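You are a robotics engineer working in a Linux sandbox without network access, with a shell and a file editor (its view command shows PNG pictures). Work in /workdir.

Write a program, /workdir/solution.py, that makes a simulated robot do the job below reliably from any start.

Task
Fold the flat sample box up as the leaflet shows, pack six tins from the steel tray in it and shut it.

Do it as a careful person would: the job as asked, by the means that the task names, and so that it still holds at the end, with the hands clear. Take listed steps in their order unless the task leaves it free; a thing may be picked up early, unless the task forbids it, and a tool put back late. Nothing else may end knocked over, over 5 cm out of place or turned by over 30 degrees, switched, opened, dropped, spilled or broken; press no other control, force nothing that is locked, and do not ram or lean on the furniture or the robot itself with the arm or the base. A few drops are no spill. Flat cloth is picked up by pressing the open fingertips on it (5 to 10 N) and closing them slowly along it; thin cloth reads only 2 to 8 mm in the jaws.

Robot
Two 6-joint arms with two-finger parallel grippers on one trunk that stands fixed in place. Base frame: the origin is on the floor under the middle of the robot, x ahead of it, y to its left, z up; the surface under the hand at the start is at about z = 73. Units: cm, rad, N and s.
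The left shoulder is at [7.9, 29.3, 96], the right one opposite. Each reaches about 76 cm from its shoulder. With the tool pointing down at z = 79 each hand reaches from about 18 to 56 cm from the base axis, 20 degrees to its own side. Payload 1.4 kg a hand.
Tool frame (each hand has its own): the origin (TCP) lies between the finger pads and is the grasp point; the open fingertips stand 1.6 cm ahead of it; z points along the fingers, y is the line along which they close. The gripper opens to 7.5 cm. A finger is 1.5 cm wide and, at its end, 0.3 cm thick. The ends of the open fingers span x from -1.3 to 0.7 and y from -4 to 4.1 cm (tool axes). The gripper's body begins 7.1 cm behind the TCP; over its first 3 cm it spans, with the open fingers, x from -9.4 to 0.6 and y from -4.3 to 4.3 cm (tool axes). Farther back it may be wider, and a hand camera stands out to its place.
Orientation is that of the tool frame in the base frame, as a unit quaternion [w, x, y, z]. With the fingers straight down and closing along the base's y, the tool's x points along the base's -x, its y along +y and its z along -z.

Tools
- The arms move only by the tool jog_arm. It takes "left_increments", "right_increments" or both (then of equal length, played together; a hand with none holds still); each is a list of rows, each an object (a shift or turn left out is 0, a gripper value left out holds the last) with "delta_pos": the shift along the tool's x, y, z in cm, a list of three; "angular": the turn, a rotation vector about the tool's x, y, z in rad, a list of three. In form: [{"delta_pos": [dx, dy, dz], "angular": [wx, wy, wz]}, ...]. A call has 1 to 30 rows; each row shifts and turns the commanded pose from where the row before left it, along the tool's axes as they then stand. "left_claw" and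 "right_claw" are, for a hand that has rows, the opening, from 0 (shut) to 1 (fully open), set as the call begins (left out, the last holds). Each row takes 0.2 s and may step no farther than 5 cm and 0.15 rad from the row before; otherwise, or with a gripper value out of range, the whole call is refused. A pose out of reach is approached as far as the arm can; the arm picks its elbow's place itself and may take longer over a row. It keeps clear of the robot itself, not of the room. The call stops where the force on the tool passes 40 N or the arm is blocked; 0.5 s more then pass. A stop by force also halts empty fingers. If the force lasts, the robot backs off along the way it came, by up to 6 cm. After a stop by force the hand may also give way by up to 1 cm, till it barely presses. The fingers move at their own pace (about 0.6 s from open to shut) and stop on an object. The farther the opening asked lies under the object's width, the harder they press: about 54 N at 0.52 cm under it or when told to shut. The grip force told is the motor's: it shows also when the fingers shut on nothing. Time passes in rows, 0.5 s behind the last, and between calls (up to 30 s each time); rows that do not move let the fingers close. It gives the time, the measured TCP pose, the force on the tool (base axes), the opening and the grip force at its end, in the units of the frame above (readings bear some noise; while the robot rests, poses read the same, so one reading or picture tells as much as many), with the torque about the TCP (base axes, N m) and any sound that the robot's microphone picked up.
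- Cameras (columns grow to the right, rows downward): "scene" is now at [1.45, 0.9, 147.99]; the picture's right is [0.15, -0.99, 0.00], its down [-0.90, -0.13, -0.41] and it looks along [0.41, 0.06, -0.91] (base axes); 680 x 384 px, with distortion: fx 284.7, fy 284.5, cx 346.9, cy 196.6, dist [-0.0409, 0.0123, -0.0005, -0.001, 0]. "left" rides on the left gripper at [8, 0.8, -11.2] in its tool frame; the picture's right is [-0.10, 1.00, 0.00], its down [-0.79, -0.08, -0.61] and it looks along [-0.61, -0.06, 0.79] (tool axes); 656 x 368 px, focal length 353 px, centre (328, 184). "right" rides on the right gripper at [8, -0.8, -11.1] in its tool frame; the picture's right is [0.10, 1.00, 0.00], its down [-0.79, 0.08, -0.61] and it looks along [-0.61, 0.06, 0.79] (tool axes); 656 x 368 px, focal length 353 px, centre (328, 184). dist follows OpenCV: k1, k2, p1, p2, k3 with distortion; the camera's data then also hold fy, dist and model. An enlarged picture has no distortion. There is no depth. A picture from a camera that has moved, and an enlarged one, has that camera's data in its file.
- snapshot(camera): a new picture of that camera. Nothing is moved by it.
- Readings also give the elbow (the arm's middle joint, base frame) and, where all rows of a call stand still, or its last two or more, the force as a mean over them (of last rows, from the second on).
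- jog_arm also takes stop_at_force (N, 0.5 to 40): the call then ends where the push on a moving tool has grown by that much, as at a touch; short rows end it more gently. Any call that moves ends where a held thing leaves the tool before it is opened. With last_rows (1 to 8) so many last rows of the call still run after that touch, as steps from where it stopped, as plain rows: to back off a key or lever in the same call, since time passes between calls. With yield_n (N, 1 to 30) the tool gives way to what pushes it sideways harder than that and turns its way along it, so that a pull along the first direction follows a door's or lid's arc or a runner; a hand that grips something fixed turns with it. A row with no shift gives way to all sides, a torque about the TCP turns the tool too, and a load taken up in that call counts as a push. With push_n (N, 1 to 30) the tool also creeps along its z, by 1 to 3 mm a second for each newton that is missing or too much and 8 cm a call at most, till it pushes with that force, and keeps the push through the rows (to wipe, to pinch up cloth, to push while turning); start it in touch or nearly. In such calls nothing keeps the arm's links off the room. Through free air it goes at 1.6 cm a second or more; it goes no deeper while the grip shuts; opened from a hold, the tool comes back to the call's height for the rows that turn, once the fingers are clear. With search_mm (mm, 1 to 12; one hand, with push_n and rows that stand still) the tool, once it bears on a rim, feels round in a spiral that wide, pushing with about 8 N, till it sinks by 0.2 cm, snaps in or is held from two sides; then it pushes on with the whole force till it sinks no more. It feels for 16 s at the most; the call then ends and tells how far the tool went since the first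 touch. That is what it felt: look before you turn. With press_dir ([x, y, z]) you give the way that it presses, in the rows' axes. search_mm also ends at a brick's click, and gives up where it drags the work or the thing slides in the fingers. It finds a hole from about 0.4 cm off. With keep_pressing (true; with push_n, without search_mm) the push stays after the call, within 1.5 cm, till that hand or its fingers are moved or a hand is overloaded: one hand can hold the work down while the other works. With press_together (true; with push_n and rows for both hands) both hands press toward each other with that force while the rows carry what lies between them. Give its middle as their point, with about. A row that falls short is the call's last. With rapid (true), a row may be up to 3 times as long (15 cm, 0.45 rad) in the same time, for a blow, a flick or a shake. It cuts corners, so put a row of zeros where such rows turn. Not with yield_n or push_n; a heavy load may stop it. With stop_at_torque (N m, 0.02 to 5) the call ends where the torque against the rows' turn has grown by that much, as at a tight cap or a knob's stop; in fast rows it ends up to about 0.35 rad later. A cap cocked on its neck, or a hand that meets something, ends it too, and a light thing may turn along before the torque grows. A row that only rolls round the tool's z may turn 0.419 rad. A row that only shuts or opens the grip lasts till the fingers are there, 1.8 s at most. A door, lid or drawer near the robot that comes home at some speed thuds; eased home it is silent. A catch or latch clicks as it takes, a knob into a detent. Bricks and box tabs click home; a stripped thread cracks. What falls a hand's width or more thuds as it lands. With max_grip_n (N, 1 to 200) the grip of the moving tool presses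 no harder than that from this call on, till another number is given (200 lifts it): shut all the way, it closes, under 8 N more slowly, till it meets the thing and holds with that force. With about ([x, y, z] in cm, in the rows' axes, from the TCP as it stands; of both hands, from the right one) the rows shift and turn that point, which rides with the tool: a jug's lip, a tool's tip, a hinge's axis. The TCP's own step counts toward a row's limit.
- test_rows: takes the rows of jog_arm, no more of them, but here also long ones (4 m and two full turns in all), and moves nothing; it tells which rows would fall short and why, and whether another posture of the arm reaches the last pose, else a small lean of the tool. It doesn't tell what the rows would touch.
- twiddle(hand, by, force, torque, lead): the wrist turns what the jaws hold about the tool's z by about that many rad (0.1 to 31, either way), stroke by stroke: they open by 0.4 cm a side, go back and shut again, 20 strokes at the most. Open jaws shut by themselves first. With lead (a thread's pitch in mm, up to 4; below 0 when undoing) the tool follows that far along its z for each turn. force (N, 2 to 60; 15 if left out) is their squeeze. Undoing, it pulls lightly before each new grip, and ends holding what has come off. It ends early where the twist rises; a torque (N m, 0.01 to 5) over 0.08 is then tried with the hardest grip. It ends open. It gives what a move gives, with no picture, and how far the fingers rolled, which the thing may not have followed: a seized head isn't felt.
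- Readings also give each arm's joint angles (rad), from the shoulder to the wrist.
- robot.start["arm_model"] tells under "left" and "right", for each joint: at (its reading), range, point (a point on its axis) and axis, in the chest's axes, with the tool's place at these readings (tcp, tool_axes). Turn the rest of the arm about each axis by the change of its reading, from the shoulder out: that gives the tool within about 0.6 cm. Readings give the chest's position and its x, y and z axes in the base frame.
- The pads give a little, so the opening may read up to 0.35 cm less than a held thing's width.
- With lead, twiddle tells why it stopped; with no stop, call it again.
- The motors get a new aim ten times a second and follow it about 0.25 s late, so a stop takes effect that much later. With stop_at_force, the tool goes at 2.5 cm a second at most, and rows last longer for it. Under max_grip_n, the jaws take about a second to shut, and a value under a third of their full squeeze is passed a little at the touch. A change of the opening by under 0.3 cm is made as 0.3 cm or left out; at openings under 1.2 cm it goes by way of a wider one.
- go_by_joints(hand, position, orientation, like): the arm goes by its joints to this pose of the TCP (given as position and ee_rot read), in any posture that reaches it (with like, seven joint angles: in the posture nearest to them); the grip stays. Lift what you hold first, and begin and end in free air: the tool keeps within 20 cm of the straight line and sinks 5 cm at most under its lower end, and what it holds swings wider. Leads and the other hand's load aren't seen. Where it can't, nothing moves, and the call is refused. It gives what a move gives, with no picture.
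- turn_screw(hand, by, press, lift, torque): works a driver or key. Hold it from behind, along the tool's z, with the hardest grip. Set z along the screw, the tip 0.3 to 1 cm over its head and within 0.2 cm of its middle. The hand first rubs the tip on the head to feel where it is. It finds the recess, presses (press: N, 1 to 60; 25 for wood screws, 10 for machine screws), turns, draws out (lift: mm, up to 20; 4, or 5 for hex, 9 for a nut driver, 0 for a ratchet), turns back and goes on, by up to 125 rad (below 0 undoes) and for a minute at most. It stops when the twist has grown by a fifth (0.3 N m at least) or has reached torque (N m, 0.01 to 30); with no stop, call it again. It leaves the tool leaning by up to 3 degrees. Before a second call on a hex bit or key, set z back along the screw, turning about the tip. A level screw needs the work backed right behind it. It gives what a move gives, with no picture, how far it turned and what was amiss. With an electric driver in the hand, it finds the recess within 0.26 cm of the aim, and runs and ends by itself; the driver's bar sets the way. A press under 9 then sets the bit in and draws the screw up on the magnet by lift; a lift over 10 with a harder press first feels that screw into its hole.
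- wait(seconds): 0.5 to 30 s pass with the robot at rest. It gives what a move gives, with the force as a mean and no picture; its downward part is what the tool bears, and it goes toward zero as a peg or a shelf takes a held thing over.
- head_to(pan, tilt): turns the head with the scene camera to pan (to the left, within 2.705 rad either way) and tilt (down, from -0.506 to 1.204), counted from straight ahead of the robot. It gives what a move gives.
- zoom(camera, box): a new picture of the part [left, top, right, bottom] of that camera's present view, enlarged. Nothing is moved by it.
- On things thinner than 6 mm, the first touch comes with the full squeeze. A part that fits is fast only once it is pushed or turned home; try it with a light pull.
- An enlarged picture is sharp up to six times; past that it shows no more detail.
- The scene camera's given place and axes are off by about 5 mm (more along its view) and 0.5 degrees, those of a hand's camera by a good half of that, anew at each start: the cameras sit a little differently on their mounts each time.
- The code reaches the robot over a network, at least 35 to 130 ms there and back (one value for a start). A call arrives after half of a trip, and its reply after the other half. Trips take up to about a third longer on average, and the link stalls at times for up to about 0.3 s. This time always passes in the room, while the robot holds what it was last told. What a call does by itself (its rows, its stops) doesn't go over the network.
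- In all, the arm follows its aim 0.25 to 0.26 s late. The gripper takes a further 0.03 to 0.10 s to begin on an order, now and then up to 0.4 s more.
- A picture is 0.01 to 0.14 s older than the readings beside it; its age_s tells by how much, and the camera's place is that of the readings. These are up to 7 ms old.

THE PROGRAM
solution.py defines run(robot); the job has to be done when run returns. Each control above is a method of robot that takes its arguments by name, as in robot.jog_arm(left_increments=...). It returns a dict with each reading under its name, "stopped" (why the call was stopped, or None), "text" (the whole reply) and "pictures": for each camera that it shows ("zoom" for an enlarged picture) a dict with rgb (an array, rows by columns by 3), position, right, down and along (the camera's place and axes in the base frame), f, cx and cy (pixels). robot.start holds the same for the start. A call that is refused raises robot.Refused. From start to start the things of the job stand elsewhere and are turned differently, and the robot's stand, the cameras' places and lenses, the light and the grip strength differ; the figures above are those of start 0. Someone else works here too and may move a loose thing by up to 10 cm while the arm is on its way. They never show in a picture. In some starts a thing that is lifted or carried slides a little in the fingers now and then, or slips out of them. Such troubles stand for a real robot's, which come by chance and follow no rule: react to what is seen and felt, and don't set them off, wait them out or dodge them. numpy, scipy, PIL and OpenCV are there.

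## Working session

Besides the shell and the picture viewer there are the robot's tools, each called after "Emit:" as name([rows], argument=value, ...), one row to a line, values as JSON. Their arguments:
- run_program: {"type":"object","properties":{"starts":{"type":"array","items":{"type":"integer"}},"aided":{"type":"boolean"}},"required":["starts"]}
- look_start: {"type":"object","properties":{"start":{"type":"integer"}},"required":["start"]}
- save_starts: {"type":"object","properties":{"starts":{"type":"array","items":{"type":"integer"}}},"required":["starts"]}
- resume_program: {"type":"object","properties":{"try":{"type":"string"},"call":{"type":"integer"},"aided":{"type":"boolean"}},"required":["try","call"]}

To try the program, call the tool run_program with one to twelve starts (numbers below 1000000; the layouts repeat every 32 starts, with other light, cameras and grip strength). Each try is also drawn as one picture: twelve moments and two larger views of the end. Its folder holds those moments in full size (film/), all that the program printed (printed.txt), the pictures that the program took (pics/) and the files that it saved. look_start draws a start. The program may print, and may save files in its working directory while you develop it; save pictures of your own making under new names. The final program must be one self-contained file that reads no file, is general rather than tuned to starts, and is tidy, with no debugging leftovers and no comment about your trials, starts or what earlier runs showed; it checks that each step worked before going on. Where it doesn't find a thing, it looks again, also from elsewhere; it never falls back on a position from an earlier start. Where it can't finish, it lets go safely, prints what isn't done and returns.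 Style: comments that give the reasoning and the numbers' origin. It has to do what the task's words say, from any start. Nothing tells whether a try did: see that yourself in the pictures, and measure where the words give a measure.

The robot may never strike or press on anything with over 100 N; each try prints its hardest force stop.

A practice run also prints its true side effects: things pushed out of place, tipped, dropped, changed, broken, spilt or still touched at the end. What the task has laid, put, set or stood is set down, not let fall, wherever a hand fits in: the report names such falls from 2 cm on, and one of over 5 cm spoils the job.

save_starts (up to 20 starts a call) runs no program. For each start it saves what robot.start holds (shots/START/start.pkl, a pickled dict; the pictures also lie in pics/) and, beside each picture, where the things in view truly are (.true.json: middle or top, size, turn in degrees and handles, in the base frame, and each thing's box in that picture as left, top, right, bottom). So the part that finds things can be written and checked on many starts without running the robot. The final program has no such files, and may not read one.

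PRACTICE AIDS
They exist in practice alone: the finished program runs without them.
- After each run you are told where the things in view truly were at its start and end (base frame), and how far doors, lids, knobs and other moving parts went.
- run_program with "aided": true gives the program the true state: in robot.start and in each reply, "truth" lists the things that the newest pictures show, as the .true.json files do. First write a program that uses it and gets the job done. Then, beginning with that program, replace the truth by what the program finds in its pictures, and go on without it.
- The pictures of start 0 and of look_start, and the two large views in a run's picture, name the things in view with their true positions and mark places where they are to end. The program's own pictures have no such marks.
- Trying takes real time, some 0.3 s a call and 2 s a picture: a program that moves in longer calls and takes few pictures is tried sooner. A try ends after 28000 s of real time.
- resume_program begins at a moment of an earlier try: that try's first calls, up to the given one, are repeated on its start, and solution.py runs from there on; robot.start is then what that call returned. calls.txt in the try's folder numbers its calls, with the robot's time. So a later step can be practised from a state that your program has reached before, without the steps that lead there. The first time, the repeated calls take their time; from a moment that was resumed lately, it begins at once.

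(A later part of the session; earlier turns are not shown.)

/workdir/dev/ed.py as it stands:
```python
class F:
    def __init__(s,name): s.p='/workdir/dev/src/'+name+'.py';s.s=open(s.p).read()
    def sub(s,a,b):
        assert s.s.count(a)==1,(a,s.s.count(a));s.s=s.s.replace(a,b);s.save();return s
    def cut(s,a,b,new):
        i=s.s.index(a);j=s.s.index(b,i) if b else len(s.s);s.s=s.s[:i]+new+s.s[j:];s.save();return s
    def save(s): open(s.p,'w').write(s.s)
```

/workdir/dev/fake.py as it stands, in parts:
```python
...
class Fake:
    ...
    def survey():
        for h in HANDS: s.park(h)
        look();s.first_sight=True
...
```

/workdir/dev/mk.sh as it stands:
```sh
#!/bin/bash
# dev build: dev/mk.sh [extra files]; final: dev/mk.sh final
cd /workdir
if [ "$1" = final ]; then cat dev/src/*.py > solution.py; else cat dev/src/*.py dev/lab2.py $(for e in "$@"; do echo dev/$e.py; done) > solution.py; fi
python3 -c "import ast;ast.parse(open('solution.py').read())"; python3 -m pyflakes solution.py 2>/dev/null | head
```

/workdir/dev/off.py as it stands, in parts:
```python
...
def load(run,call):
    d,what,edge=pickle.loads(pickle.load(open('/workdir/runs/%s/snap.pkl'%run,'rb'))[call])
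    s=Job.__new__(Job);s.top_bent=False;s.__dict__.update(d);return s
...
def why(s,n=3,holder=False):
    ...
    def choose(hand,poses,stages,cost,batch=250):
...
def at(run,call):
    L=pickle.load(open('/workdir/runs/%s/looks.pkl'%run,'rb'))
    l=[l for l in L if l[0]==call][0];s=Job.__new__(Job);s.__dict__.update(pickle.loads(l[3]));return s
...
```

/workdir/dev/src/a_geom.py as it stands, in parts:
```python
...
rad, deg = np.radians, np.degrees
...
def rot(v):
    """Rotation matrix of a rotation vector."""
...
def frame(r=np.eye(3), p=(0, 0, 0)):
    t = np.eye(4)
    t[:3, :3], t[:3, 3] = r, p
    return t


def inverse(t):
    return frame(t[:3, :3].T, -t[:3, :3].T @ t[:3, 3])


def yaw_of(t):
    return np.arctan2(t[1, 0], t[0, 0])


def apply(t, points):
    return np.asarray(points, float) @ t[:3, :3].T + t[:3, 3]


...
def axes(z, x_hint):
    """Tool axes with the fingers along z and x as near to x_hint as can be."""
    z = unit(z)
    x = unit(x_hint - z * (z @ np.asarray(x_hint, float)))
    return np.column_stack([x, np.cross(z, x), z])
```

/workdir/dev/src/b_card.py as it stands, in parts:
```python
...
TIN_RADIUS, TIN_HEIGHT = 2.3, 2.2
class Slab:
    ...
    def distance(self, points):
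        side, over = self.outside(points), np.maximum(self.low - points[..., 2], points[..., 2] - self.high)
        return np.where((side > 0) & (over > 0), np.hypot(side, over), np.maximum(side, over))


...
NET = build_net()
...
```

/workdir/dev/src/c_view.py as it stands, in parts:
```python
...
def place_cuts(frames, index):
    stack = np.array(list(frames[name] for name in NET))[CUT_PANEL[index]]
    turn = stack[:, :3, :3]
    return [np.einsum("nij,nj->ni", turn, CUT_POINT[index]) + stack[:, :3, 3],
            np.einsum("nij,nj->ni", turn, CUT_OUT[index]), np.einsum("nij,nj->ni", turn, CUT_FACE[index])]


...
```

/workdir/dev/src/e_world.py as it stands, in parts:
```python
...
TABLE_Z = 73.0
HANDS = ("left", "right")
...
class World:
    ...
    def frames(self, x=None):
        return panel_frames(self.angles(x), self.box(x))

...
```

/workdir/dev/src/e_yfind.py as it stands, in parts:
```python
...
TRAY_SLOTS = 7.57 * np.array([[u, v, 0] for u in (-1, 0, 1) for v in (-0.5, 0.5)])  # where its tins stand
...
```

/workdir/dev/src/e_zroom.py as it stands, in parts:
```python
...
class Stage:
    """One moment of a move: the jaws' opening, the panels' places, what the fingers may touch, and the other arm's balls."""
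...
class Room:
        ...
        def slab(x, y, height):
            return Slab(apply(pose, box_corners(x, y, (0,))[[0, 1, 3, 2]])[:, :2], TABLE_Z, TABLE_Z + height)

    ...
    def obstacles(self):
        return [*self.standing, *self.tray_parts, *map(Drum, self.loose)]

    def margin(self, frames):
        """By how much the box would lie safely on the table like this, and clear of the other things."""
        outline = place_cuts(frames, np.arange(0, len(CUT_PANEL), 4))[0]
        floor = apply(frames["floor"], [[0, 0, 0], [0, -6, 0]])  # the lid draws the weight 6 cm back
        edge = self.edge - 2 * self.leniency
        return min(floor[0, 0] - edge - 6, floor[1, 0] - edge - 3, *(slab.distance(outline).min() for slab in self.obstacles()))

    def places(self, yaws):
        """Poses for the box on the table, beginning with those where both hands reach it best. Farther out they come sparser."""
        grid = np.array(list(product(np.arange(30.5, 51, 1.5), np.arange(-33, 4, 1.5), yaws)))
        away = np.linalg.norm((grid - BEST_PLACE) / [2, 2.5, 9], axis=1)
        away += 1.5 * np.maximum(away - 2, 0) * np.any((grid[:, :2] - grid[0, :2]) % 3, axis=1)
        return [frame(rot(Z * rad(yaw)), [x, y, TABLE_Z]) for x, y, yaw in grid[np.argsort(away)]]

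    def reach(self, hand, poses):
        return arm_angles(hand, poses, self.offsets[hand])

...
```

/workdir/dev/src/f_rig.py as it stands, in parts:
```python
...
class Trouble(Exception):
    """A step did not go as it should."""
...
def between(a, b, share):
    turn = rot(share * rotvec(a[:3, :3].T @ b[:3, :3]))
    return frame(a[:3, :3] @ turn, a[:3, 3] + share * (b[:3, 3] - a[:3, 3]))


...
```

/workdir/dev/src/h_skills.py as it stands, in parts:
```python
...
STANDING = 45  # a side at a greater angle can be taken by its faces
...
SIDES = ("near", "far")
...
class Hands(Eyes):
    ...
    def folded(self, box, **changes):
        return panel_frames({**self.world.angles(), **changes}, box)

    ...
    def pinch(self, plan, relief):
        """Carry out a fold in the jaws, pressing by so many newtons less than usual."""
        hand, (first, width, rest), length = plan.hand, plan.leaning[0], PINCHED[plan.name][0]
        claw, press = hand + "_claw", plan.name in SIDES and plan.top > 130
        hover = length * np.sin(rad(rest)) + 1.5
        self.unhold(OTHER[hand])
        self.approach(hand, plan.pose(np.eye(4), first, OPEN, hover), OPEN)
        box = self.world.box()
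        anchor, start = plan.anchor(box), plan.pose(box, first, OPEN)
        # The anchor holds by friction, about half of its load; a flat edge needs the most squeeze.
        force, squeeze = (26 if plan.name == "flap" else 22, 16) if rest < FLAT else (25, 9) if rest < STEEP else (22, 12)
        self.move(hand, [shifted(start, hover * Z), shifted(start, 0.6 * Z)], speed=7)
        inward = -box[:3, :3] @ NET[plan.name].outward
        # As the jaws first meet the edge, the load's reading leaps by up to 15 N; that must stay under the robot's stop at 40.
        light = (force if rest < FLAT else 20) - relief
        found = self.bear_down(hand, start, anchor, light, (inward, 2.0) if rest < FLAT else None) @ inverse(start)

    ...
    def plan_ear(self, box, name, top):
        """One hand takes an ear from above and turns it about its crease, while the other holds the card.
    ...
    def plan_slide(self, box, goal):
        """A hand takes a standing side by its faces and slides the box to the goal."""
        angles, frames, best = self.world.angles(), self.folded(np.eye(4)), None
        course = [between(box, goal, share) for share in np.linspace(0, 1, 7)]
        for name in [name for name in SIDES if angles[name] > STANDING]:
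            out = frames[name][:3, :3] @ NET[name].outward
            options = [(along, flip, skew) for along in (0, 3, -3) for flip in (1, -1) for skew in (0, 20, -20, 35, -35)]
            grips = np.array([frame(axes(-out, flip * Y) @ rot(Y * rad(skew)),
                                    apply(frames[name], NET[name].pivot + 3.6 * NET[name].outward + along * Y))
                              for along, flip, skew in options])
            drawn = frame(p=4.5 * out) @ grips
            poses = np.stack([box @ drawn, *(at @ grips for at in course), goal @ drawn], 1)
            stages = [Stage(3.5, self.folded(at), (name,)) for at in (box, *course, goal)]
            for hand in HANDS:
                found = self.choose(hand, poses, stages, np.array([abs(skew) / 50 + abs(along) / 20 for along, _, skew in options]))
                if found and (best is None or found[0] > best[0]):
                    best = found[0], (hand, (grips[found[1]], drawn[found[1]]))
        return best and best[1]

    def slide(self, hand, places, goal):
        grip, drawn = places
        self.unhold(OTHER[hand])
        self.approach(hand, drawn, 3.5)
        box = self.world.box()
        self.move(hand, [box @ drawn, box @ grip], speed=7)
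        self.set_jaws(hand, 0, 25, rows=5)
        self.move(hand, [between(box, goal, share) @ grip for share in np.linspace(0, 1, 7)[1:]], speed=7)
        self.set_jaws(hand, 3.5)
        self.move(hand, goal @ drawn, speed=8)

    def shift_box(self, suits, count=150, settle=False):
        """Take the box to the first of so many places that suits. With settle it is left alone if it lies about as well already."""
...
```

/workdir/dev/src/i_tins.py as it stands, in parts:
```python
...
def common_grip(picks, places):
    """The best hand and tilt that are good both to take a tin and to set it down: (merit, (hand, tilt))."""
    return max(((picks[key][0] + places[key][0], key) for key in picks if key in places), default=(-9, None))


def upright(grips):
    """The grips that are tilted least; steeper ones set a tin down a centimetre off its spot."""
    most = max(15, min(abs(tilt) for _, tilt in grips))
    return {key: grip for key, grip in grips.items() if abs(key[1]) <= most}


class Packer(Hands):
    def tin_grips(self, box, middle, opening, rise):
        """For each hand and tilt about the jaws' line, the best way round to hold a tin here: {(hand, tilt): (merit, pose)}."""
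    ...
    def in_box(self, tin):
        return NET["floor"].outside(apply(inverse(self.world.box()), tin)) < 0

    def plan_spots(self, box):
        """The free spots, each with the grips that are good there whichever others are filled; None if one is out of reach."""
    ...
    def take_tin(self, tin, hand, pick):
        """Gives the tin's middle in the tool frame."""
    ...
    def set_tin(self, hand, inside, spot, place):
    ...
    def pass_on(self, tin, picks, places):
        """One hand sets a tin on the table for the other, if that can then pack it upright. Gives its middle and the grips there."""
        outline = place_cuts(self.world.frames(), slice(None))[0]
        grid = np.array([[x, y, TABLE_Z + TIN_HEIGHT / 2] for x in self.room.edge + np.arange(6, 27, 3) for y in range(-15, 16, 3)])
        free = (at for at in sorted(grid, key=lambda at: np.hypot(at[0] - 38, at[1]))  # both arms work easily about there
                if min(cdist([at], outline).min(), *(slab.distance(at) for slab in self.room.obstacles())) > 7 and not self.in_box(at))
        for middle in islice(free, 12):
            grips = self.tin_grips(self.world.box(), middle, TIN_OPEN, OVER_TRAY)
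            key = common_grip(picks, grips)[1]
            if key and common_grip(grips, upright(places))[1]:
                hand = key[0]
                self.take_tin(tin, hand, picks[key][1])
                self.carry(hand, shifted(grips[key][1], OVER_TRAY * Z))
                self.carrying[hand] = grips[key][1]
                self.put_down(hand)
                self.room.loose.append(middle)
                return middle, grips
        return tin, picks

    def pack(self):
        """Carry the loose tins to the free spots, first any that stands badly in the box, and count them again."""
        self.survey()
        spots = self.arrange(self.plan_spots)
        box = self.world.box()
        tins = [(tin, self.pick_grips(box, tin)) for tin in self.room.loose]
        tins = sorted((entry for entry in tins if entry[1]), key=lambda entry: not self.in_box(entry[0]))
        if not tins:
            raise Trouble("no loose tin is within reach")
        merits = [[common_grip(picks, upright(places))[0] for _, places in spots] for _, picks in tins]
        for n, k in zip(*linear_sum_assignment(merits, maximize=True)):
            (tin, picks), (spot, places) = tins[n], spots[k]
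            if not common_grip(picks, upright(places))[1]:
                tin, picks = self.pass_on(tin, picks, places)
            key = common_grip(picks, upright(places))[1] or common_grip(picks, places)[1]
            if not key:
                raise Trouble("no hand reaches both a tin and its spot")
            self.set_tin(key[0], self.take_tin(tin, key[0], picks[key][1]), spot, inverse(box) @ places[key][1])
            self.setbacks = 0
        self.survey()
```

```bash
cd /workdir; export OMP_NUM_THREADS=1 OPENBLAS_NUM_THREADS=1; cat > /tmp/e.py <<'E'
exec(open('/workdir/dev/ed.py').read())
f=F('i_tins')
f.cut('''        """One hand sets a tin on the table''','''            grips = self.tin_grips(self.world.box(), middle''','''        """One hand sets a tin down for the other, if that can then pack it upright. Gives its middle and the grips there."""
        room, outline = self.room, place_cuts(self.world.frames(), slice(None))[0]
        grid = np.array([[x, y, TABLE_Z + TIN_HEIGHT / 2] for x in room.edge + np.arange(6, 27, 3) for y in range(-15, 16, 3)])
        free = [at for at in grid if min(cdist([at], outline).min(), *(slab.distance(at) for slab in room.obstacles())) > 6 and not self.in_box(at)]
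        free += [at for at in apply(room.tray, TRAY_SLOTS) if cdist([at], room.loose).min() > 6]
        for middle in sorted(free, key=lambda at: np.hypot(at[0] - 38, at[1]))[:16]:  # both arms work easily about there
''')
f.sub('''            if not key:
                raise Trouble("no hand reaches both a tin and its spot")
            self.set_tin(key[0], self.take_tin(tin, key[0], picks[key][1]), spot, inverse(box) @ places[key][1])
            self.setbacks = 0
        self.survey()''','''            if key:
                self.set_tin(key[0], self.take_tin(tin, key[0], picks[key][1]), spot, inverse(box) @ places[key][1])
                self.setbacks = 0
        if len(self.room.packed) == packed:  # no hand reaches both a tin and a spot, so the box has to come nearer
            self.shift_box(lambda box: any(common_grip(picks, places)[1] for _, places in self.plan_spots(box) or () for _, picks in tins), 100)
        self.survey()''')
f.sub('''        box = self.world.box()
        tins = [(tin, self.pick''','''        box, packed = self.world.box(), len(self.room.packed)
        tins = [(tin, self.pick''')
E
python3 /tmp/e.py; grep -n "TRAY_SLOTS" -A1 dev/src/*.py | head -30; grep -n "room.tray\b\|\.tray " dev/src/*.py; cat > dev/t.py <<'E'
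exec(open('/workdir/dev/off.py').read())
for n in (16,21):
    s=load('fk%d'%n,0);s.room.leniency=0
    box=s.world.box();print(box[:3,3],deg(yaw_of(box)),s.room.edge,s.room.margin(s.folded(box)))
    goals=[g for g in s.room.places([deg(yaw_of(box)),*np.arange(-15,37,7)]) if s.room.margin(s.folded(g))>1.2][:100]
    print([ (*g[:2,3].tolist(),round(deg(yaw_of(g)))) for g in goals])
    for x,y,yaw in ((36.5,-27,6),(33.5,-27,-8),(33.5,-24,-8),(33.5,-3,-1),(30.5,-24,-15)):
        g=frame(rot(Z*rad(yaw)),[x,y,TABLE_Z]);print(x,y,yaw,s.room.margin(s.folded(g)),bool(s.plan_ear(g,'far front ear',143)),bool(s.plan_slide(box,g)))
E
python3 dev/t.py
```

```text
dev/src/e_yfind.py:5:TRAY_SLOTS = 7.57 * np.array([[u, v, 0] for u in (-1, 0, 1) for v in (-0.5, 0.5)])  # where its tins stand
dev/src/e_yfind.py-6-
--
dev/src/e_yfind.py:76:            for yaw, slot in product(np.arctan2(*(b - a)[1::-1]) + np.array([0, np.pi / 2]), TRAY_SLOTS):
dev/src/e_yfind.py-77-                tray = frame(rot(Z * yaw), a - rot(Z * yaw) @ slot)
dev/src/e_yfind.py:78:                misses = cdist(apply(tray, TRAY_SLOTS), tins).min(1)
dev/src/e_yfind.py:79:                moved = 0 if last is None else cdist(apply(tray, TRAY_SLOTS), apply(last, TRAY_SLOTS)).min(1).mean()
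dev/src/e_yfind.py-80-                options.append((np.sum(misses < 0.9), -moved - misses[misses < 0.9].mean(), tray))
--
dev/src/g_eyes.py:155:        rough = [*([] if room.tray is None else apply(room.tray, TRAY_SLOTS)), *room.loose]
dev/src/g_eyes.py-156-        margin = 6 if rough and self.head == HEAD_POSES[0] else 16  # the tins on the tray stand up to 15 cm apart
--
dev/src/i_tins.py:162:        free += [at for at in apply(room.tray, TRAY_SLOTS) if cdist([at], room.loose).min() > 6]
dev/src/i_tins.py-163-        for middle in sorted(free, key=lambda at: np.hypot(at[0] - 38, at[1]))[:16]:  # both arms work easily about there
dev/src/g_eyes.py:155:        rough = [*([] if room.tray is None else apply(room.tray, TRAY_SLOTS)), *room.loose]
dev/src/g_eyes.py:166:        tray, count = find_tray(tins, room.tray)
dev/src/i_tins.py:162:        free += [at for at in apply(room.tray, TRAY_SLOTS) if cdist([at], room.loose).min() > 6]
[ 36.5 -21.   73. ] -1.0 20.350375258319048 5.46735126673579
[(41.0, -21.0, -1), (41.0, -21.0, -1), (39.5, -22.5, 6), (41.0, -22.5, -1), (41.0, -22.5, -1), (41.0, -19.5, -1), (41.0, -19.5, -1), (39.5, -21.0, -1), (39.5, -21.0, -1), (39.5, -22.5, -1), (39.5, -22.5, -1), (39.5, -19.5, -1), (39.5, -19.5, -1), (39.5, -24.0, 6), (41.0, -24.0, -1), (41.0, -24.0, -1), (38.0, -21.0, 6), (41.0, -21.0, -8), (39.5, -24.0, -1), (39.5, -24.0, -1), (42.5, -24.0, -1), (42.5, -24.0, -1), (39.5, -18.0, -1), (39.5, -18.0, -1), (38.0, -22.5, 6), (38.0, -19.5, 6), (41.0, -19.5, -8), (41.0, -22.5, -8), (38.0, -21.0, -1), (38.0, -21.0, -1), (39.5, -21.0, -8), (38.0, -19.5, -1), (38.0, -22.5, -1), (38.0, -19.5, -1), (38.0, -22.5, -1), (41.0, -25.5, 6), (39.5, -19.5, -8), (39.5, -22.5, -8), (38.0, -24.0, 6), (38.0, -18.0, 6), (39.5, -25.5, 6), (42.5, -25.5, 6), (41.0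, -25.5, -1), (41.0, -25.5, -1), (41.0, -24.0, -8), (41.0, -18.0, -8), (39.5, -24.0, -8), (39.5, -18.0, -8), (38.0, -24.0, -1), (38.0, -18.0, -1), (38.0, -18.0, -1), (38.0, -24.0, -1), (39.5, -16.5, -1), (39.5, -25.5, -1), (42.5, -25.5, -1), (39.5, -25.5, -1), (39.5, -16.5, -1), (42.5, -25.5, -1), (36.5, -21.0, 6), (36.5, -21.0, -1), (36.5, -21.0, -1), (38.0, -21.0, -8), (39.5, -21.0, -15), (42.5, -27.0, 6), (39.5, -27.0, 6), (36.5, -18.0, 6), (36.5, -24.0, 6), (38.0, -22.5, -8), (38.0, -19.5, -8), (39.5, -15.0, -1), (39.5, -15.0, -1), (42.5, -27.0, -1), (42.5, -27.0, -1), (39.5, -27.0, -1), (39.5, -27.0, -1), (39.5, -27.0, 13), (36.5, -18.0, -1), (36.5, -18.0, -1), (36.5, -24.0, -1), (36.5, -24.0, 13), (36.5, -24.0, -1), (39.5, -18.0, -15), (39.5, -24.0, -15), (36.5, -21.0, -8), (36.5, -19.5, 6), (36.5, -22.5, 6), (38.0, -25.5, 6), (38.0, -16.5, 6), (41.0, -25.5, -8), (41.0, -16.5, -8), (39.5, -15.0, -8), (39.5, -27.0, -8), (36.5, -18.0, -8), (36.5, -24.0, -8), (41.0, -27.0, 6), (36.5, -19.5, -1), (36.5, -22.5, -1), (36.5, -19.5, -1), (36.5, -22.5, 13), (36.5, -22.5, -1)]
36.5 -27 6 5.784657421306941 True False
33.5 -27 -8 7.149624741680952 True False
33.5 -24 -8 7.149624741680952 True False
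33.5 -3 -1 3.683006315468246 True False
30.5 -24 -15 4.149624741680952 True False
[ 36.5 -21.   73. ] -1.0 20.671676383226206 5.46735126673579
[(39.5, -21.0, -1), (39.5, -21.0, -1), (39.5, -22.5, -1), (39.5, -22.5, -1), (39.5, -19.5, -1), (39.5, -19.5, -1), (41.0, -21.0, -8), (39.5, -24.0, -1), (39.5, -24.0, -1), (39.5, -18.0, -1), (39.5, -18.0, -1), (41.0, -19.5, -8), (41.0, -22.5, -8), (38.0, -21.0, -1), (38.0, -21.0, -1), (39.5, -21.0, -8), (38.0, -19.5, -1), (38.0, -22.5, -1), (38.0, -19.5, -1), (38.0, -22.5, -1), (39.5, -19.5, -8), (39.5, -22.5, -8), (38.0, -24.0, 6), (41.0, -24.0, -8), (41.0, -18.0, -8), (39.5, -24.0, -8), (39.5, -18.0, -8), (38.0, -24.0, -1), (38.0, -18.0, -1), (38.0, -18.0, -1), (38.0, -24.0, -1), (39.5, -16.5, -1), (39.5, -25.5, -1), (39.5, -25.5, -1), (39.5, -16.5, -1), (36.5, -21.0, 6), (36.5, -21.0, -1), (36.5, -21.0, -1), (38.0, -21.0, -8), (39.5, -21.0, -15), (36.5, -18.0, 6), (36.5, -24.0, 6), (38.0, -22.5, -8), (38.0, -19.5, -8), (39.5, -15.0, -1), (39.5, -15.0, -1), (39.5, -27.0, -1), (39.5, -27.0, -1), (36.5, -18.0, -1), (36.5, -18.0, -1), (36.5, -24.0, -1), (36.5, -24.0, -1), (39.5, -18.0, -15), (39.5, -24.0, -15), (36.5, -21.0, -8), (36.5, -19.5, 6), (36.5, -22.5, 6), (38.0, -25.5, 6), (41.0, -25.5, -8), (41.0, -16.5, -8), (39.5, -15.0, -8), (39.5, -27.0, -8), (36.5, -18.0, -8), (36.5, -24.0, -8), (36.5, -19.5, -1), (36.5, -22.5, -1), (36.5, -19.5, -1), (36.5, -22.5, -1), (38.0, -16.5, -1), (38.0, -16.5, -1), (38.0, -25.5, -1), (38.0, -25.5, -1), (38.0, -18.0, -8), (38.0, -24.0, -8), (39.5, -16.5, -8), (39.5, -25.5, -8), (36.5, -21.0, -15), (36.5, -27.0, 6), (36.5, -15.0, 6), (39.5, -19.5, -15), (39.5, -22.5, -15), (36.5, -15.0, -1), (36.5, -15.0, -1), (36.5, -27.0, -1), (36.5, -27.0, -1), (39.5, -15.0, -15), (39.5, -27.0, -15), (36.5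, -24.0, -15), (36.5, -18.0, -15), (36.5, -27.0, -8), (36.5, -15.0, -8), (33.5, -21.0, 6), (39.5, -30.0, -1), (39.5, -30.0, -1), (33.5, -21.0, -1), (33.5, -21.0, 13), (33.5, -21.0, -1), (38.0, -21.0, -15), (33.5, -24.0, 6), (33.5, -18.0, 6)]
36.5 -27 6 3.007639475704867 True False
33.5 -27 -8 6.828323616773794 True False
33.5 -24 -8 6.828323616773794 True False
33.5 -3 -1 -0.1977279302359829 True False
30.5 -24 -15 3.828323616773794 True False
```

```bash
cd /workdir; export OMP_NUM_THREADS=1 OPENBLAS_NUM_THREADS=1; cat > dev/t.py <<'E'
exec(open('/workdir/dev/off.py').read())
s=load('fk16',0);s.room.leniency=0
box=s.world.box();why(s,2)
g=frame(rot(Z*rad(6)),[36.5,-27,TABLE_Z]);print(bool(s.plan_slide(box,g)))
E
python3 dev/t.py; sed -n 60,90p dev/src/e_yfind.py; sed -n 140,213p dev/src/g_eyes.py
```

```text
left reachable 2 of 30 result None
   4 0.7 [ 0.13 -0.58 -0.81] [ 0.11  0.82 -0.56] [-0.3 -0.3 -0.4 -0.5 -0.6 -0.7 -0.8 -0.9 -0.1] 7 [(0.37, 'near front ear', [8.1, -12.4, 0.0]), (0.77, 'plate', [-4.4, -16.6, 0.0])]
   14 0.85 [ 0.13 -0.58 -0.81] [ 0.11  0.82 -0.56] [-0.3 -0.2 -0.4 -0.6 -0.8 -0.9 -1.1 -1.2 -0.4] 7 [(0.47, 'plate', [-4.4, -16.6, 0.0]), (1.48, 'table', [0.5, 1.4, -1.0])]
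right reachable 21 of 30 result None
   0 0.0 [ 0.17 -0.   -0.98] [0.02 1.   0.  ] [ 0.  -0.4 -0.3 -0.3 -0.2 -0.1  0.   0.2  0.1] 1 [(1.27, 'plate', [-4.4, -16.6, 0.0]), (1.53, 'table', [-0.6, 1.4, -1.0])]
   5 0.0 [ 0.17 -0.   -0.98] [-0.02 -1.    0.  ] [ 0.2 -0.3 -0.4 -0.5 -0.5 -0.6 -0.7 -0.7 -0.6] 7 [(0.97, 'plate', [-4.4, -16.6, 0.0]), (1.53, 'table', [-0.6, 1.4, 1.0])]
left reachable 0 of 30 result None
   best room [-0.33 -0.34 -0.37 -0.41 -0.45 -0.49 -0.53 -0.56 -0.55] q [0.77 1.6  0.24 0.89 1.07 2.61]
right reachable 25 of 30 result None
   0 0.0 [-0.17  0.   -0.98] [0.02 1.   0.  ] [-1.2 -2.3 -2.4 -2.5 -2.6 -2.7 -2.8 -2.8 -1.6] 7 [(-2.81, 'thing', 'link'), (1.53, 'table', [-0.6, 1.4, 1.0])]
   5 0.0 [-0.17  0.   -0.98] [-0.02 -1.    0.  ] [-1.3 -2.4 -2.3 -2.2 -2.2 -2.1 -2.  -1.9 -0.7] 1 [(-2.39, 'thing', 'link'), (1.53, 'table', [-0.6, 1.4, -1.0])]
False
    if not np.any(shown & (from_card < 4.5)):
        return []
    wood = np.median((blue - red)[shown & (from_card < 4.5)])
    other = cv2.morphologyEx((shown & (blue - red > wood + 0.16)).astype(np.uint8), cv2.MORPH_OPEN, np.ones((3, 3)))
    count, labels = cv2.connectedComponents(other)
    patches = [(grid[labels == k][:, :2], view.green(pixels)[labels == k].mean()) for k in range(1, count)]
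    # The tray and the floor beside the table are pale too, but bear no green pictures of the box.
    return [Slab(cv2.convexHull(points.astype(np.float32))[:, 0], TABLE_Z, TABLE_Z + 27)
            for points, green in patches if len(points) * pitch ** 2 > 30 and green > 0.03]


def find_tray(tins, last=None):
    """The tray's pose by the rows that its tins stand in, and how many of them do; of equal ones, that nearest the last."""
    options = []
    for a, b in permutations(tins, 2):
        if abs(np.linalg.norm(b - a) - 7.57) < 0.6:
            for yaw, slot in product(np.arctan2(*(b - a)[1::-1]) + np.array([0, np.pi / 2]), TRAY_SLOTS):
                tray = frame(rot(Z * yaw), a - rot(Z * yaw) @ slot)
                misses = cdist(apply(tray, TRAY_SLOTS), tins).min(1)
                moved = 0 if last is None else cdist(apply(tray, TRAY_SLOTS), apply(last, TRAY_SLOTS)).min(1).mean()
                options.append((np.sum(misses < 0.9), -moved - misses[misses < 0.9].mean(), tray))
    count, _, tray = max(options, key=lambda option: option[:2], default=(0, 0, last))
    return tray, count


def find_tins(view, pose, height, corner, size, pitch):
    """The middles of the tins whose lids lie at this height, best first, each with its score (0 to 1).

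    A lid's cream label is 2.05 cm in radius. All the way round it has more blue than
    its gold rim, the tray, the table and the card; in shadow it still has a greater share of blue.
    """

        def free(at):  # the leaflet's white may look like a label
            return outside(at) > 0 and all(slab.outside(at) > 3 for slab in room.standing)

        def search(view, height, points, margin, pitch):
            corner = np.min(points, 0)[:2] - margin
            return find_tins(view, self.world.camera(view), TABLE_Z + height + TIN_HEIGHT, corner, np.max(points, 0)[:2] + margin - corner, pitch)

        def tidy(at):
            """A tin must leave room for the wings and the flap and, till the last is in, for its neighbours."""
            spot = SPOTS[cdist([at], SPOTS).argmin()] if tins else np.clip(at, SPOTS.min(0), SPOTS.max(0))
            return np.all(np.abs(spot - at)[:2] < [1.15, 1.3])

        found = [(at, score) for at, score in search(close, CARD, apply(box, SPOTS), 6, 0.12) if outside(at) < -1.8]
        # The wide view misses tins in shadow, so the tray and the places where tins stood are enlarged in any case.
        rough = [*([] if room.tray is None else apply(room.tray, TRAY_SLOTS)), *room.loose]
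        margin = 6 if rough and self.head == HEAD_POSES[0] else 16  # the tins on the tray stand up to 15 cm apart
        rough = list(filter(free, rough + [at for at, _ in search(wide, TRAY_FLOOR, [[room.edge, -60], [75, 50]], 0, 0.2)]))
        while rough:
            near = np.linalg.norm(np.subtract(rough, rough[0]), axis=1) < 20
            group, rough = np.array(rough)[near], list(np.array(rough)[~near])
            view = self.zoom(wide, np.vstack([group + margin * way for way in (X, -X, Y, -Y)]))
            found += [(at, score) for at, score in search(view, TRAY_FLOOR, group, margin + 3, 0.12)
                      if free(at) and all(np.linalg.norm(at - other) > 3 for other, _ in found)]
        found = [at for at, score in sorted(found, key=lambda entry: -entry[1])[:TIN_COUNT] if score > CLEAR_LID]
        tins, inside = [at for at in found if outside(at) > 0], [apply(inverse(box), at) for at in found if outside(at) < 0]
        tray, count = find_tray(tins, room.tray)
        if count > max(1, len(tins) - 2):
            room.put_tray(tray)
        on_tray = [bool(room.tray_parts) and room.tray_parts[0].outside(at) < 0 for at in tins]
        tins = [at if on else at - TRAY_FLOOR * Z for at, on in zip(tins, on_tray)]
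        # A tin that was felt in the jaws till it stood in the box is there, even if shadow hides it.
        unseen = [old for old in room.packed if all(np.linalg.norm(old - at) > 3 for at in inside)]
        room.packed = list(filter(tidy, inside)) + unseen[:TIN_COUNT - len(found)]
        room.loose = tins + [apply(box, at) for at in inside if not tidy(at)]
        return len(room.packed) + len(room.loose)

    def calibrate(self, hand):
        """Learn an arm's and its camera's errors from three views of the box, as unlike as the arm allows."""
        turns, seen = leanings((0, 18, 36), 8, 12), []
        targets = apply(self.world.box(), [[0, 0, 0], [-6, 6, 0], [-6, -6, 0]])
        poses = frames_of(turns, targets[:, None] - turns @ apply(LENS[hand], 29 * Z)).reshape(-1, 4, 4)
        q, room = arm_angles(hand, poses)
        keep = (room > 0.25) & (poses[:, 2, 3] > TABLE_Z + 11)  # till then the tips may be 2.5 cm off
        poses, q = poses[keep], q[keep] * [1, 1, 1, 1, 1, 0.6]
        clear = self.room.spare(hand, poses[:, None], [Stage(OPEN, self.world.frames(), other=self.balls(OTHER[hand]))]) > 1.5
        poses, q, before = poses[clear], q[clear], self.world
        for _ in range(min(3, len(poses))):
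            merit = cdist(q, seen).min(1) if seen else -np.abs(q[:, 5]) / 2
            k = np.argmax(merit - 0.8 * slant(poses[:, :3, :3]) + self.random.uniform(0, 0.15, len(q)))
            self.travel(hand, poses[k], OPEN)
            view, world = self.snap(hand), self.world
            # The errors may be beyond one fit's reach, so it begins from several guesses.
            guesses = self.random.multivariate_normal(world.x, world.cov, 8)
            fit = max((world.fit(view, guess) for guess in (world.x, *guesses)), key=lambda fit: fit.score)
            if not fit.good or len(fit.found) < 0.75 * len(fit.expected):
                self.world = before
                raise Trouble(f"the {hand} hand's camera does not see the box as the head's did")
            self.world = fit.world
            seen.append(q[k])
        self.room.offsets[hand] = rad(self.world.x[SLOT[hand + "_offset"]])
        over = frame(axes(-Z, -X), self.world.box()[:3, 3] + [-3, 8 - 8 * SIGN[hand], 4])
        self.room.astray[hand] = apply(self.world.reading_for(hand, over), -8 * Z) - apply(over, -8 * Z)
        self.calibrated.add(hand)

    def approach(self, hand, place, opening):
        """Take a hand to a pose given in the box frame, with the other out of the way unless it holds, and look from there."""
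        if OTHER[hand] not in self.held:
            self.park(OTHER[hand])
        self.unhold(hand)
        if hand not in self.calibrated:
            self.calibrate(hand)
        self.travel(hand, self.world.box() @ place, opening)
        self.check(hand)
```

```bash
cd /workdir; export OMP_NUM_THREADS=1 OPENBLAS_NUM_THREADS=1; cat > /tmp/e.py <<'E'
exec(open('/workdir/dev/ed.py').read())
f=F('h_skills')
f.cut('''        """A hand takes a standing side by its faces and slides''','''    def slide(self''','''        """A hand takes a standing side by its faces and slides the box to the goal. The grip may lean the side in a little."""
        angles, frames, best = self.world.angles(), self.folded(np.eye(4)), None
        course = [between(box, goal, share) for share in np.linspace(0, 1, 7)]
        for name in [name for name in SIDES if angles[name] > STANDING]:
            out, middle = frames[name][:3, :3] @ NET[name].outward, NET[name].pivot + 3.6 * NET[name].outward
            options = [(along, lean, flip, skew) for along in (0, 3, -3) for lean in (0, 10, 18) for flip in (1, -1) for skew in (0, 20, -20, 35, -35)]
            grips = np.array([frame(rot(rad(lean) * NET[name].axis) @ axes(-out, flip * Y) @ rot(Y * rad(skew)), apply(frames[name], middle + along * Y))
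                              for along, lean, flip, skew in options])
            drawn = frame(p=4.5 * out) @ grips
            poses = np.stack([box @ drawn, *(at @ grips for at in course), goal @ drawn], 1)
            stages = [Stage(3.5, self.folded(at), (name,)) for at in (box, *course, goal)]
            cost = np.array([abs(along) / 20 + lean / 12 + abs(skew) / 50 for along, lean, _, skew in options])
            for hand in HANDS:
                found = self.choose(hand, poses, stages, cost)
                if found and (best is None or found[0] > best[0]):
                    best = found[0], (hand, (grips[found[1]], drawn[found[1]]))
        return best and best[1]

''')
f=F('i_tins')
f.sub("for at in apply(room.tray, TRAY_SLOTS) if cdist","for at in ([] if room.tray is None else apply(room.tray, TRAY_SLOTS)) if cdist")
E
python3 /tmp/e.py; cat > dev/t.py <<'E'
exec(open('/workdir/dev/off.py').read())
for n in (16,21):
    s=load('fk%d'%n,0);s.room.leniency=0
    box=s.world.box()
    for x,y,yaw in ((36.5,-27,6),(33.5,-27,-8),(33.5,-24,-8),(33.5,-3,-1),(30.5,-24,-15)):
        g=frame(rot(Z*rad(yaw)),[x,y,TABLE_Z]);p=s.plan_slide(box,g);print(x,y,yaw,p and (p[0],np.round(p[1][0][:3,2:].T,2).tolist()))
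fr=s.folded(box);name='near';out=fr[name][:3,:3]@NET[name].outward
for flip in (1,-1):
  for skew in (0,20,-20,35,-35):
    T=frame(axes(-out,flip*Y)@rot(Y*rad(skew)),apply(fr[name],NET[name].pivot+3.6*NET[name].outward));print(flip,skew,np.round(s.room.reach('right',T)[0],2),np.round(s.room.reach('right',T)[1],2))
print(s.room.tray)
E
python3 dev/t.py
```

```text
36.5 -27 6 ('right', [[-0.0, 0.0, -1.0], [10.28, 0.0, 3.7]])
33.5 -27 -8 ('right', [[-0.0, 0.0, -1.0], [10.28, 0.0, 3.7]])
33.5 -24 -8 ('right', [[-0.0, 0.0, -1.0], [10.28, 0.0, 3.7]])
33.5 -3 -1 ('right', [[-0.0, 0.0, -1.0], [10.28, 0.0, 3.7]])
30.5 -24 -15 ('right', [[-0.0, 0.0, -1.0], [10.28, 0.0, 3.7]])
36.5 -27 6 ('right', [[-0.0, 0.0, -1.0], [10.28, 0.0, 3.7]])
33.5 -27 -8 ('right', [[-0.0, 0.0, -1.0], [10.28, 0.0, 3.7]])
33.5 -24 -8 ('right', [[-0.0, 0.0, -1.0], [10.28, 0.0, 3.7]])
33.5 -3 -1 ('right', [[-0.0, 0.0, -1.0], [10.28, 0.0, 3.7]])
30.5 -24 -15 ('right', [[-0.0, 0.0, -1.0], [10.28, 0.0, 3.7]])
1 0 [0.27 0.09 2.78 0.11 1.62 1.84] 0.22
1 20 [-0.03  0.23  2.81 -0.06  1.22  1.53] 0.24
1 -20 [0.56 0.18 2.62 0.39 1.96 2.17] -0.11
1 35 [-0.21  0.45  2.73 -0.06  0.94  1.31] 0.31
1 -35 [0.72 0.37 2.43 0.67 2.13 2.44] -0.38
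-1 0 [ 0.67  0.22  2.61  0.18  1.68 -0.91] 0.44
-1 20 [ 0.82  0.48  2.36  0.46  1.93 -0.69] 0.68
-1 -20 [ 0.42  0.07  2.78 -0.01  1.33 -1.14] 0.26
-1 35 [ 0.88  0.71  2.15  0.71  2.07 -0.52] 0.72
-1 -35 [ 0.19  0.09  2.83 -0.08  1.01 -1.35] 0.21
[[-0.99 -0.16  0.   33.6 ]
 [ 0.16 -0.99  0.   15.34]
 [ 0.    0.    1.   74.5 ]
 [ 0.    0.    0.    1.  ]]
```

```bash
cd /workdir; export SLOW=150; (timeout 560 python3 dev/fake.py a 28 21 5 6 8 9 10 & timeout 560 python3 dev/fake.py b 16 12 14 15 17 18; wait)
```

```text
28 e 30 52,-25,6 OK 480 calls 21s ['dr41.0,-25.5,6.0', 'sr41.0,-24.0,-1.0', 'sr41.0,-21.0,13.0', 'sr41.0,-21.0,6.0'] []
16 e 20 37,-9,-8 OK 551 calls 41s ['dr36.5,-21.0,-8.0', 'sr36.5,-21.0,6.0', 'sr36.5,-21.0,-1.0', 'sr36.5,-21.0,6.0', 'sr41.0,-21.0,-1.0', 'sr39.5,-22.5,6.0', 'sr39.5,-21.0,-1.0', 'sr41.0,-21.0,6.0'] []
12 e 30 48,-20,2 OK 499 calls 20s ['dr41.0,-21.0,2.0', 'sr41.0,-22.5,6.0'] []
21 e 20 35,-17,-22 OK 472 calls 43s ['sr36.5,-21.0,6.0', 'sr36.5,-21.0,-1.0', 'sr36.5,-21.0,6.0', 'sr39.5,-21.0,-1.0', 'sr38.0,-24.0,6.0', 'sr39.5,-22.5,-1.0', 'sr38.0,-21.0,6.0'] []
14 e 30 45,-5,-25 OK 508 calls 19s ['dr42.5,-21.0,-25.0', 'sr41.0,-21.0,6.0'] []
5 e 25 41,-16,-7 OK 493 calls 21s ['dr41.0,-21.0,-7.0', 'sr41.0,-21.0,6.0', 'sr39.5,-21.0,6.0'] []
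6 e 30 43,-10,-6 OK 517 calls 21s ['dr41.0,-21.0,-6.0', 'sr41.0,-21.0,6.0', 'sr41.0,-22.5,6.0'] []
15 e 25 44,-13,-6 OK 494 calls 27s ['dr41.0,-21.0,-6.0', 'sr41.0,-21.0,6.0', 'sr41.0,-22.5,6.0', 'sr41.0,-19.5,6.0', 'sr39.5,-24.0,6.0'] []
8 e 25 40,-9,26 OK 516 calls 21s ['dr39.5,-21.0,26.0', 'sr41.0,-21.0,6.0'] []
17 e 25 44,-16,14 OK 482 calls 20s ['dr41.0,-21.0,14.0', 'sr41.0,-21.0,6.0'] []
9 e 25 39,-16,22 OK 475 calls 21s ['dr38.0,-21.0,22.0', 'sr41.0,-21.0,6.0'] []
18 e 30 42,-26,-4 OK 494 calls 21s ['dr41.0,-21.0,-4.0', 'sr41.0,-21.0,6.0', 'sr41.0,-22.5,6.0'] []
10 e 25 38,-23,3 OK 462 calls 21s ['dr41.0,-21.0,3.0', 'sr39.5,-21.0,6.0'] []
```

```bash
cd /workdir; cp -r dev/src dev/src_bak_069; dev/mk.sh; python3 -c "import ast;ast.parse(open('solution.py').read())"
```

```text
(no output)
```

Emit:
run_program(starts=[56,53,48,61,59,58,36,39,60,52,63,35], aided=true)

```text
start 56: the program ran to its end; ended at 1295 s after 920 calls; force stops 2, the hardest at 40 N; side effects: none; picture: runs/069_start56/film.png
truly, at the start (base frame, cm): flat sample box middle [39.5, -13.9, 73.1], turned -167.0 degrees; tin middle [38.2, 15.8, 74.5], turned 91.0 degrees; flat sample box inside top [39.5, -14.0, 73.3], turned -167.0 degrees; tin middle [45.8, 16.5, 74.5], turned 45.0 degrees; tin middle [30.0, 22.7, 74.5], turned 160.0 degrees; tin middle [45.1, 24.0, 74.5], turned 68.0 degrees; tin middle [30.7, 15.1, 74.5], turned 137.0 degrees; tin middle [37.6, 23.4, 74.5], turned 114.0 degrees; flat sample box right front ear middle [25.4, -6.7, 73.1], turned to -0.0 degrees (shut 90.0, open 0.0); flat sample box front wall middle [37.2, -4.0, 73.1], turned to -0.0 degrees (shut 90.0, open 0.0); flat sample box wall top middle [36.5, -1.3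, 73.1], turned to -0.0 degrees (shut 90.0, open 0.0); flat sample box right side middle [27.7, -16.6, 73.1], turned to 0.0 degrees (shut 90.0, open 0.0); flat sample box inner wall middle [35.9, 1.4, 73.1], turned to -0.0 degrees (shut 90.0, open 0.0); flat sample box left front ear middle [48.9, -1.1, 73.1], turned to -0.0 degrees (shut 90.0, open 0.0); flat sample box right back ear middle [30.0, -26.4, 73.1], turned to 0.0 degrees (shut 90.0, open 0.0); flat sample box back wall middle [41.8, -23.7, 73.1], turned to -0.0 degrees (shut 90.0, open 0.0)
truly, at the end (base frame, cm): flat sample box middle [39.5, -21.3, 73.1], turned -179.0 degrees; tin middle [44.6, -17.8, 74.4], turned 68.0 degrees; flat sample box inside top [39.5, -21.5, 73.3], turned -179.0 degrees; tin middle [38.9, -24.8, 74.4], turned -167.0 degrees; tin middle [33.9, -24.8, 74.4], turned 171.0 degrees; tin middle [40.3, -19.3, 74.4], turned -9.0 degrees; tin middle [44.3, -24.2, 74.4], turned 96.0 degrees; tin middle [34.0, -18.8, 74.4], turned 124.0 degrees; flat sample box right back ear middle [32.7, -28.7, 75.6], turned to 89.4 degrees (shut 90.0, open 0.0); flat sample box back wall middle [39.6, -29.1, 75.6], turned to 87.2 degrees (shut 90.0, open 0.0); steel tray middle [37.9, 19.6, 73.6], turned 95.0 degrees; flat sample box lid middle [39.6, -22.0, 78.4], turned to 90.3 degrees (shut 90.0, open 0.0); flat sample box right lid wing middle [30.3, -21.8, 76.5], turned to 88.8 degrees (shut 90.0, open 0.0); flat sample box right side middle [29.9, -21.4, 75.6], turned to 89.6 degrees (shut 90.0, open 0.0); flat sample box left lid wing middle [48.7, -21.5, 76.5], turned to 91.3 degrees (shut 90.0, open 0.0); flat sample box left side middle [49.2, -21.2, 75.6], turned to 89.6 degrees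 (shut 90.0, open 0.0)
truly, parts that move: flat sample box right front ear turns from 90 (shut) to 0 (open) degrees: -0 at the start, -15.4 to 142.7 on the way, 89.6 at the end; flat sample box front wall turns from 90 (shut) to 0 (open) degrees: -0 at the start, -1.1 to 93.2 on the way, 89.4 at the end; flat sample box wall top turns from 90 (shut) to 0 (open) degrees: -0 at the start, -0.4 to 103 on the way, 93 at the end; flat sample box right side turns from 90 (shut) to 0 (open) degrees: 0 at the start, 0 to 144.1 on the way, 89.6 at the end; flat sample box inner wall turns from 90 (shut) to 0 (open) degrees: -0 at the start, -0 to 110.3 on the way, 86.1 at the end; flat sample box left front ear turns from 90 (shut) to 0 (open) degrees: -0 at the start, -17.2 to 142.9 on the way, 89.6 at the end; flat sample box right back ear turns from 90 (shut) to 0 (open) degrees: 0 at the start, -15.6 to 172 on the way, 89.4 at the end; flat sample box back wall turns from 90 (shut) to 0 (open) degrees: -0 at the start, -1.3 to 90.6 on the way, 87.2 at the end
While raising the near side: stopped in row 2 (right hand): the force on the tool passed its limit at 40 N (the readings are from after the stop); the commanded pose is now the measured one.
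While folding the near wing in: stopped in row 2 (right hand): the force on the tool passed its limit at 40 N (the readings are from after the stop); the commanded pose is now the measured one.
The box is folded, holds six tins and is shut.

start 53: the program ran to its end; ended at 1272 s after 877 calls; force stops 2, the hardest at 40 N; side effects: none; picture: runs/069_start53/film.png
truly, at the start (base frame, cm): flat sample box middle [35.1, -16.9, 73.1], turned 158.0 degrees; tin middle [26.7, 20.3, 74.5], turned -149.0 degrees; flat sample box inside top [35.0, -17.1, 73.3], turned 158.0 degrees; tin middle [41.7, 17.8, 74.5], turned -57.0 degrees; tin middle [33.0, 11.6, 74.5], turned -80.0 degrees; tin middle [40.5, 10.3, 74.5], turned -34.0 degrees; tin middle [34.2, 19.1, 74.5], turned -103.0 degrees; tin middle [25.5, 12.8, 74.5], turned -126.0 degrees; steel tray middle [33.6, 15.3, 73.6], turned -99.0 degrees; flat sample box right side middle [23.9, -12.3, 73.1], turned to 0.0 degrees (shut 90.0, open 0.0); flat sample box right front ear middle [27.8, -2.9, 73.1], turned to -0.0 degrees (shut 90.0, open 0.0); flat sample box front wall middle [39.0, -7.6, 73.1], turned to -0.0 degrees (shut 90.0, open 0.0); flat sample box right back ear middle [20.1, -21.7, 73.1], turned to 0.0 degrees (shut 90.0, open 0.0); flat sample box wall top middle [40.0, -5.0, 73.1], turned to -0.0 degrees (shut 90.0, open 0.0); flat sample box inner wall middle [41.1, -2.5, 73.1], turned to -0.0 degrees (shut 90.0, open 0.0); flat sample box back wall middle [31.3, -26.3, 73.1], turned to -0.0 degrees (shut 90.0, open 0.0)
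truly, at the end (base frame, cm): flat sample box middle [41.7, -21.5, 73.1], turned -177.0 degrees; tin middle [36.5, -25.2, 74.4], turned 142.0 degrees; tin middle [36.0, -19.3, 74.4], turned 23.0 degrees; tin middle [41.2, -24.9, 74.4], turned -21.0 degrees; tin middle [41.9, -19.5, 74.4], turned -110.0 degrees; tin middle [46.6, -18.6, 74.4], turned 138.0 degrees; flat sample box right back ear middle [35.1, -29.2, 75.6], turned to 89.4 degrees (shut 90.0, open 0.0); flat sample box back wall middle [42.1, -29.2, 75.6], turned to 87.3 degrees (shut 90.0, open 0.0); flat sample box right lid wing middle [32.5, -22.3, 76.4], turned to 91.1 degrees (shut 90.0, open 0.0); flat sample box lid middle [41.7, -22.2, 78.3], turned to 91.0 degrees (shut 90.0, open 0.0); flat sample box right side middle [32.0, -22.0, 75.6], turned to 89.3 degrees (shut 90.0, open 0.0); steel tray middle [33.6, 15.3, 73.6], turned -99.0 degrees; flat sample box left lid wing middle [50.7, -21.3, 76.4], turned to 95.1 degrees (shut 90.0, open 0.0); flat sample box right front ear middle [34.5, -14.5, 75.6], turned to 89.6 degrees (shut 90.0, open 0.0); flat sample box wall top middle [41.2, -14.1, 78.0], turned to 90.7 degrees (shut 90.0, open 0.0); flat sample box lid flap middle [41.3, -14.9, 76.4], turned to 88.3 degrees (shut 90.0, open 0.0)
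truly, parts that move: flat sample box right side turns from 90 (shut) to 0 (open) degrees: 0 at the start, 0 to 144.8 on the way, 89.3 at the end; flat sample box right front ear turns from 90 (shut) to 0 (open) degrees: -0 at the start, -16.9 to 142.1 on the way, 89.6 at the end; flat sample box front wall turns from 90 (shut) to 0 (open) degrees: -0 at the start, -0.6 to 93.1 on the way, 89.4 at the end; flat sample box right back ear turns from 90 (shut) to 0 (open) degrees: 0 at the start, -17.1 to 172 on the way, 89.4 at the end; flat sample box wall top turns from 90 (shut) to 0 (open) degrees: -0 at the start, -0.4 to 100.2 on the way, 90.7 at the end; flat sample box inner wall turns from 90 (shut) to 0 (open) degrees: -0 at the start, -0 to 111 on the way, 88.5 at the end; flat sample box back wall turns from 90 (shut) to 0 (open) degrees: -0 at the start, -1.3 to 90.6 on the way, 87.3 at the end; flat sample box lid flap turns from 90 (shut) to 0 (open) degrees: 0 at the start, 0 to 110.2 on the way, 88.3 at the end
While raising the near side: stopped in row 1 (right hand): the force on the tool passed its limit at 40 N (the readings are from after the stop); the commanded pose is now the measured one.
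While folding the near wing in: stopped in row 1 (right hand): the force on the tool passed its limit at 40 N (the readings are from after the stop); the commanded pose is now the measured one.
While shutting the lid: the box is not as it was.
The box is folded, holds six tins and is shut.

start 48: the program ran to its end; ended at 1702 s after 1128 calls; force stops 2, the hardest at 40 N; side effects: none; picture: runs/069_start48/film.png
truly, at the start (base frame, cm): flat sample box middle [37.0, -8.8, 73.1], turned 172.0 degrees; tin middle [48.2, 33.6, 74.5], turned -41.0 degrees; flat sample box inside top [36.9, -9.0, 73.3], turned 172.0 degrees; tin middle [40.6, 32.7, 74.5], turned -87.0 degrees; tin middle [49.1, 26.1, 74.5], turned -18.0 degrees; tin middle [34.0, 24.2, 74.5], turned -110.0 degrees; tin middle [33.1, 31.8, 74.5], turned -133.0 degrees; tin middle [41.6, 25.1, 74.5], turned -64.0 degrees; flat sample box right front ear middle [26.4, 3.0, 73.1], turned to -0.0 degrees (shut 90.0, open 0.0); flat sample box right side middle [25.0, -7.1, 73.1], turned to 0.0 degrees (shut 90.0, open 0.0); steel tray middle [41.1, 28.9, 73.6], turned -83.0 degrees; flat sample box front wall middle [38.4, 1.2, 73.1], turned to -0.0 degrees (shut 90.0, open 0.0); flat sample box wall top middle [38.8, 4.0, 73.1], turned to -0.0 degrees (shut 90.0, open 0.0); flat sample box inner wall middle [39.2, 6.7, 73.1], turned to -0.0 degrees (shut 90.0, open 0.0); flat sample box right back ear middle [23.5, -17.1, 73.1], turned to 0.0 degrees (shut 90.0, open 0.0); flat sample box back wall middle [35.5, -18.9, 73.1], turned to -0.0 degrees (shut 90.0, open 0.0)
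truly, at the end (base frame, cm): flat sample box middle [42.7, -30.9, 73.1], turned -170.0 degrees; tin middle [48.2, -33.3, 74.4], turned -73.0 degrees; flat sample box inside top [42.7, -31.1, 73.3], turned -170.0 degrees; tin middle [42.7, -34.6, 74.4], turned 25.0 degrees; tin middle [37.9, -35.9, 74.4], turned 7.0 degrees; tin middle [47.3, -26.4, 74.4], turned -68.0 degrees; tin middle [42.4, -28.0, 74.4], turned -81.0 degrees; tin middle [36.1, -28.9, 74.4], turned -40.0 degrees; flat sample box lid flap middle [43.8, -37.5, 92.8], turned to -5.6 degrees (shut 90.0, open 0.0); flat sample box right lid wing middle [34.9, -39.3, 83.7], turned to 93.6 degrees (shut 90.0, open 0.0); flat sample box lid middle [44.2, -39.6, 83.9], turned to 53.0 degrees (shut 90.0, open 0.0); flat sample box right back ear middle [37.2, -39.3, 75.6], turned to 89.0 degrees (shut 90.0, open 0.0); flat sample box right side middle [33.2, -32.6, 75.6], turned to 90.8 degrees (shut 90.0, open 0.0); flat sample box back wall middle [44.3, -39.9, 75.1], turned to 51.9 degrees (shut 90.0, open 0.0); flat sample box left lid wing middle [52.9, -36.1, 83.7], turned to 90.5 degrees (shut 90.0, open 0.0); steel tray middle [41.1, 28.9, 73.6], turned -83.0 degrees
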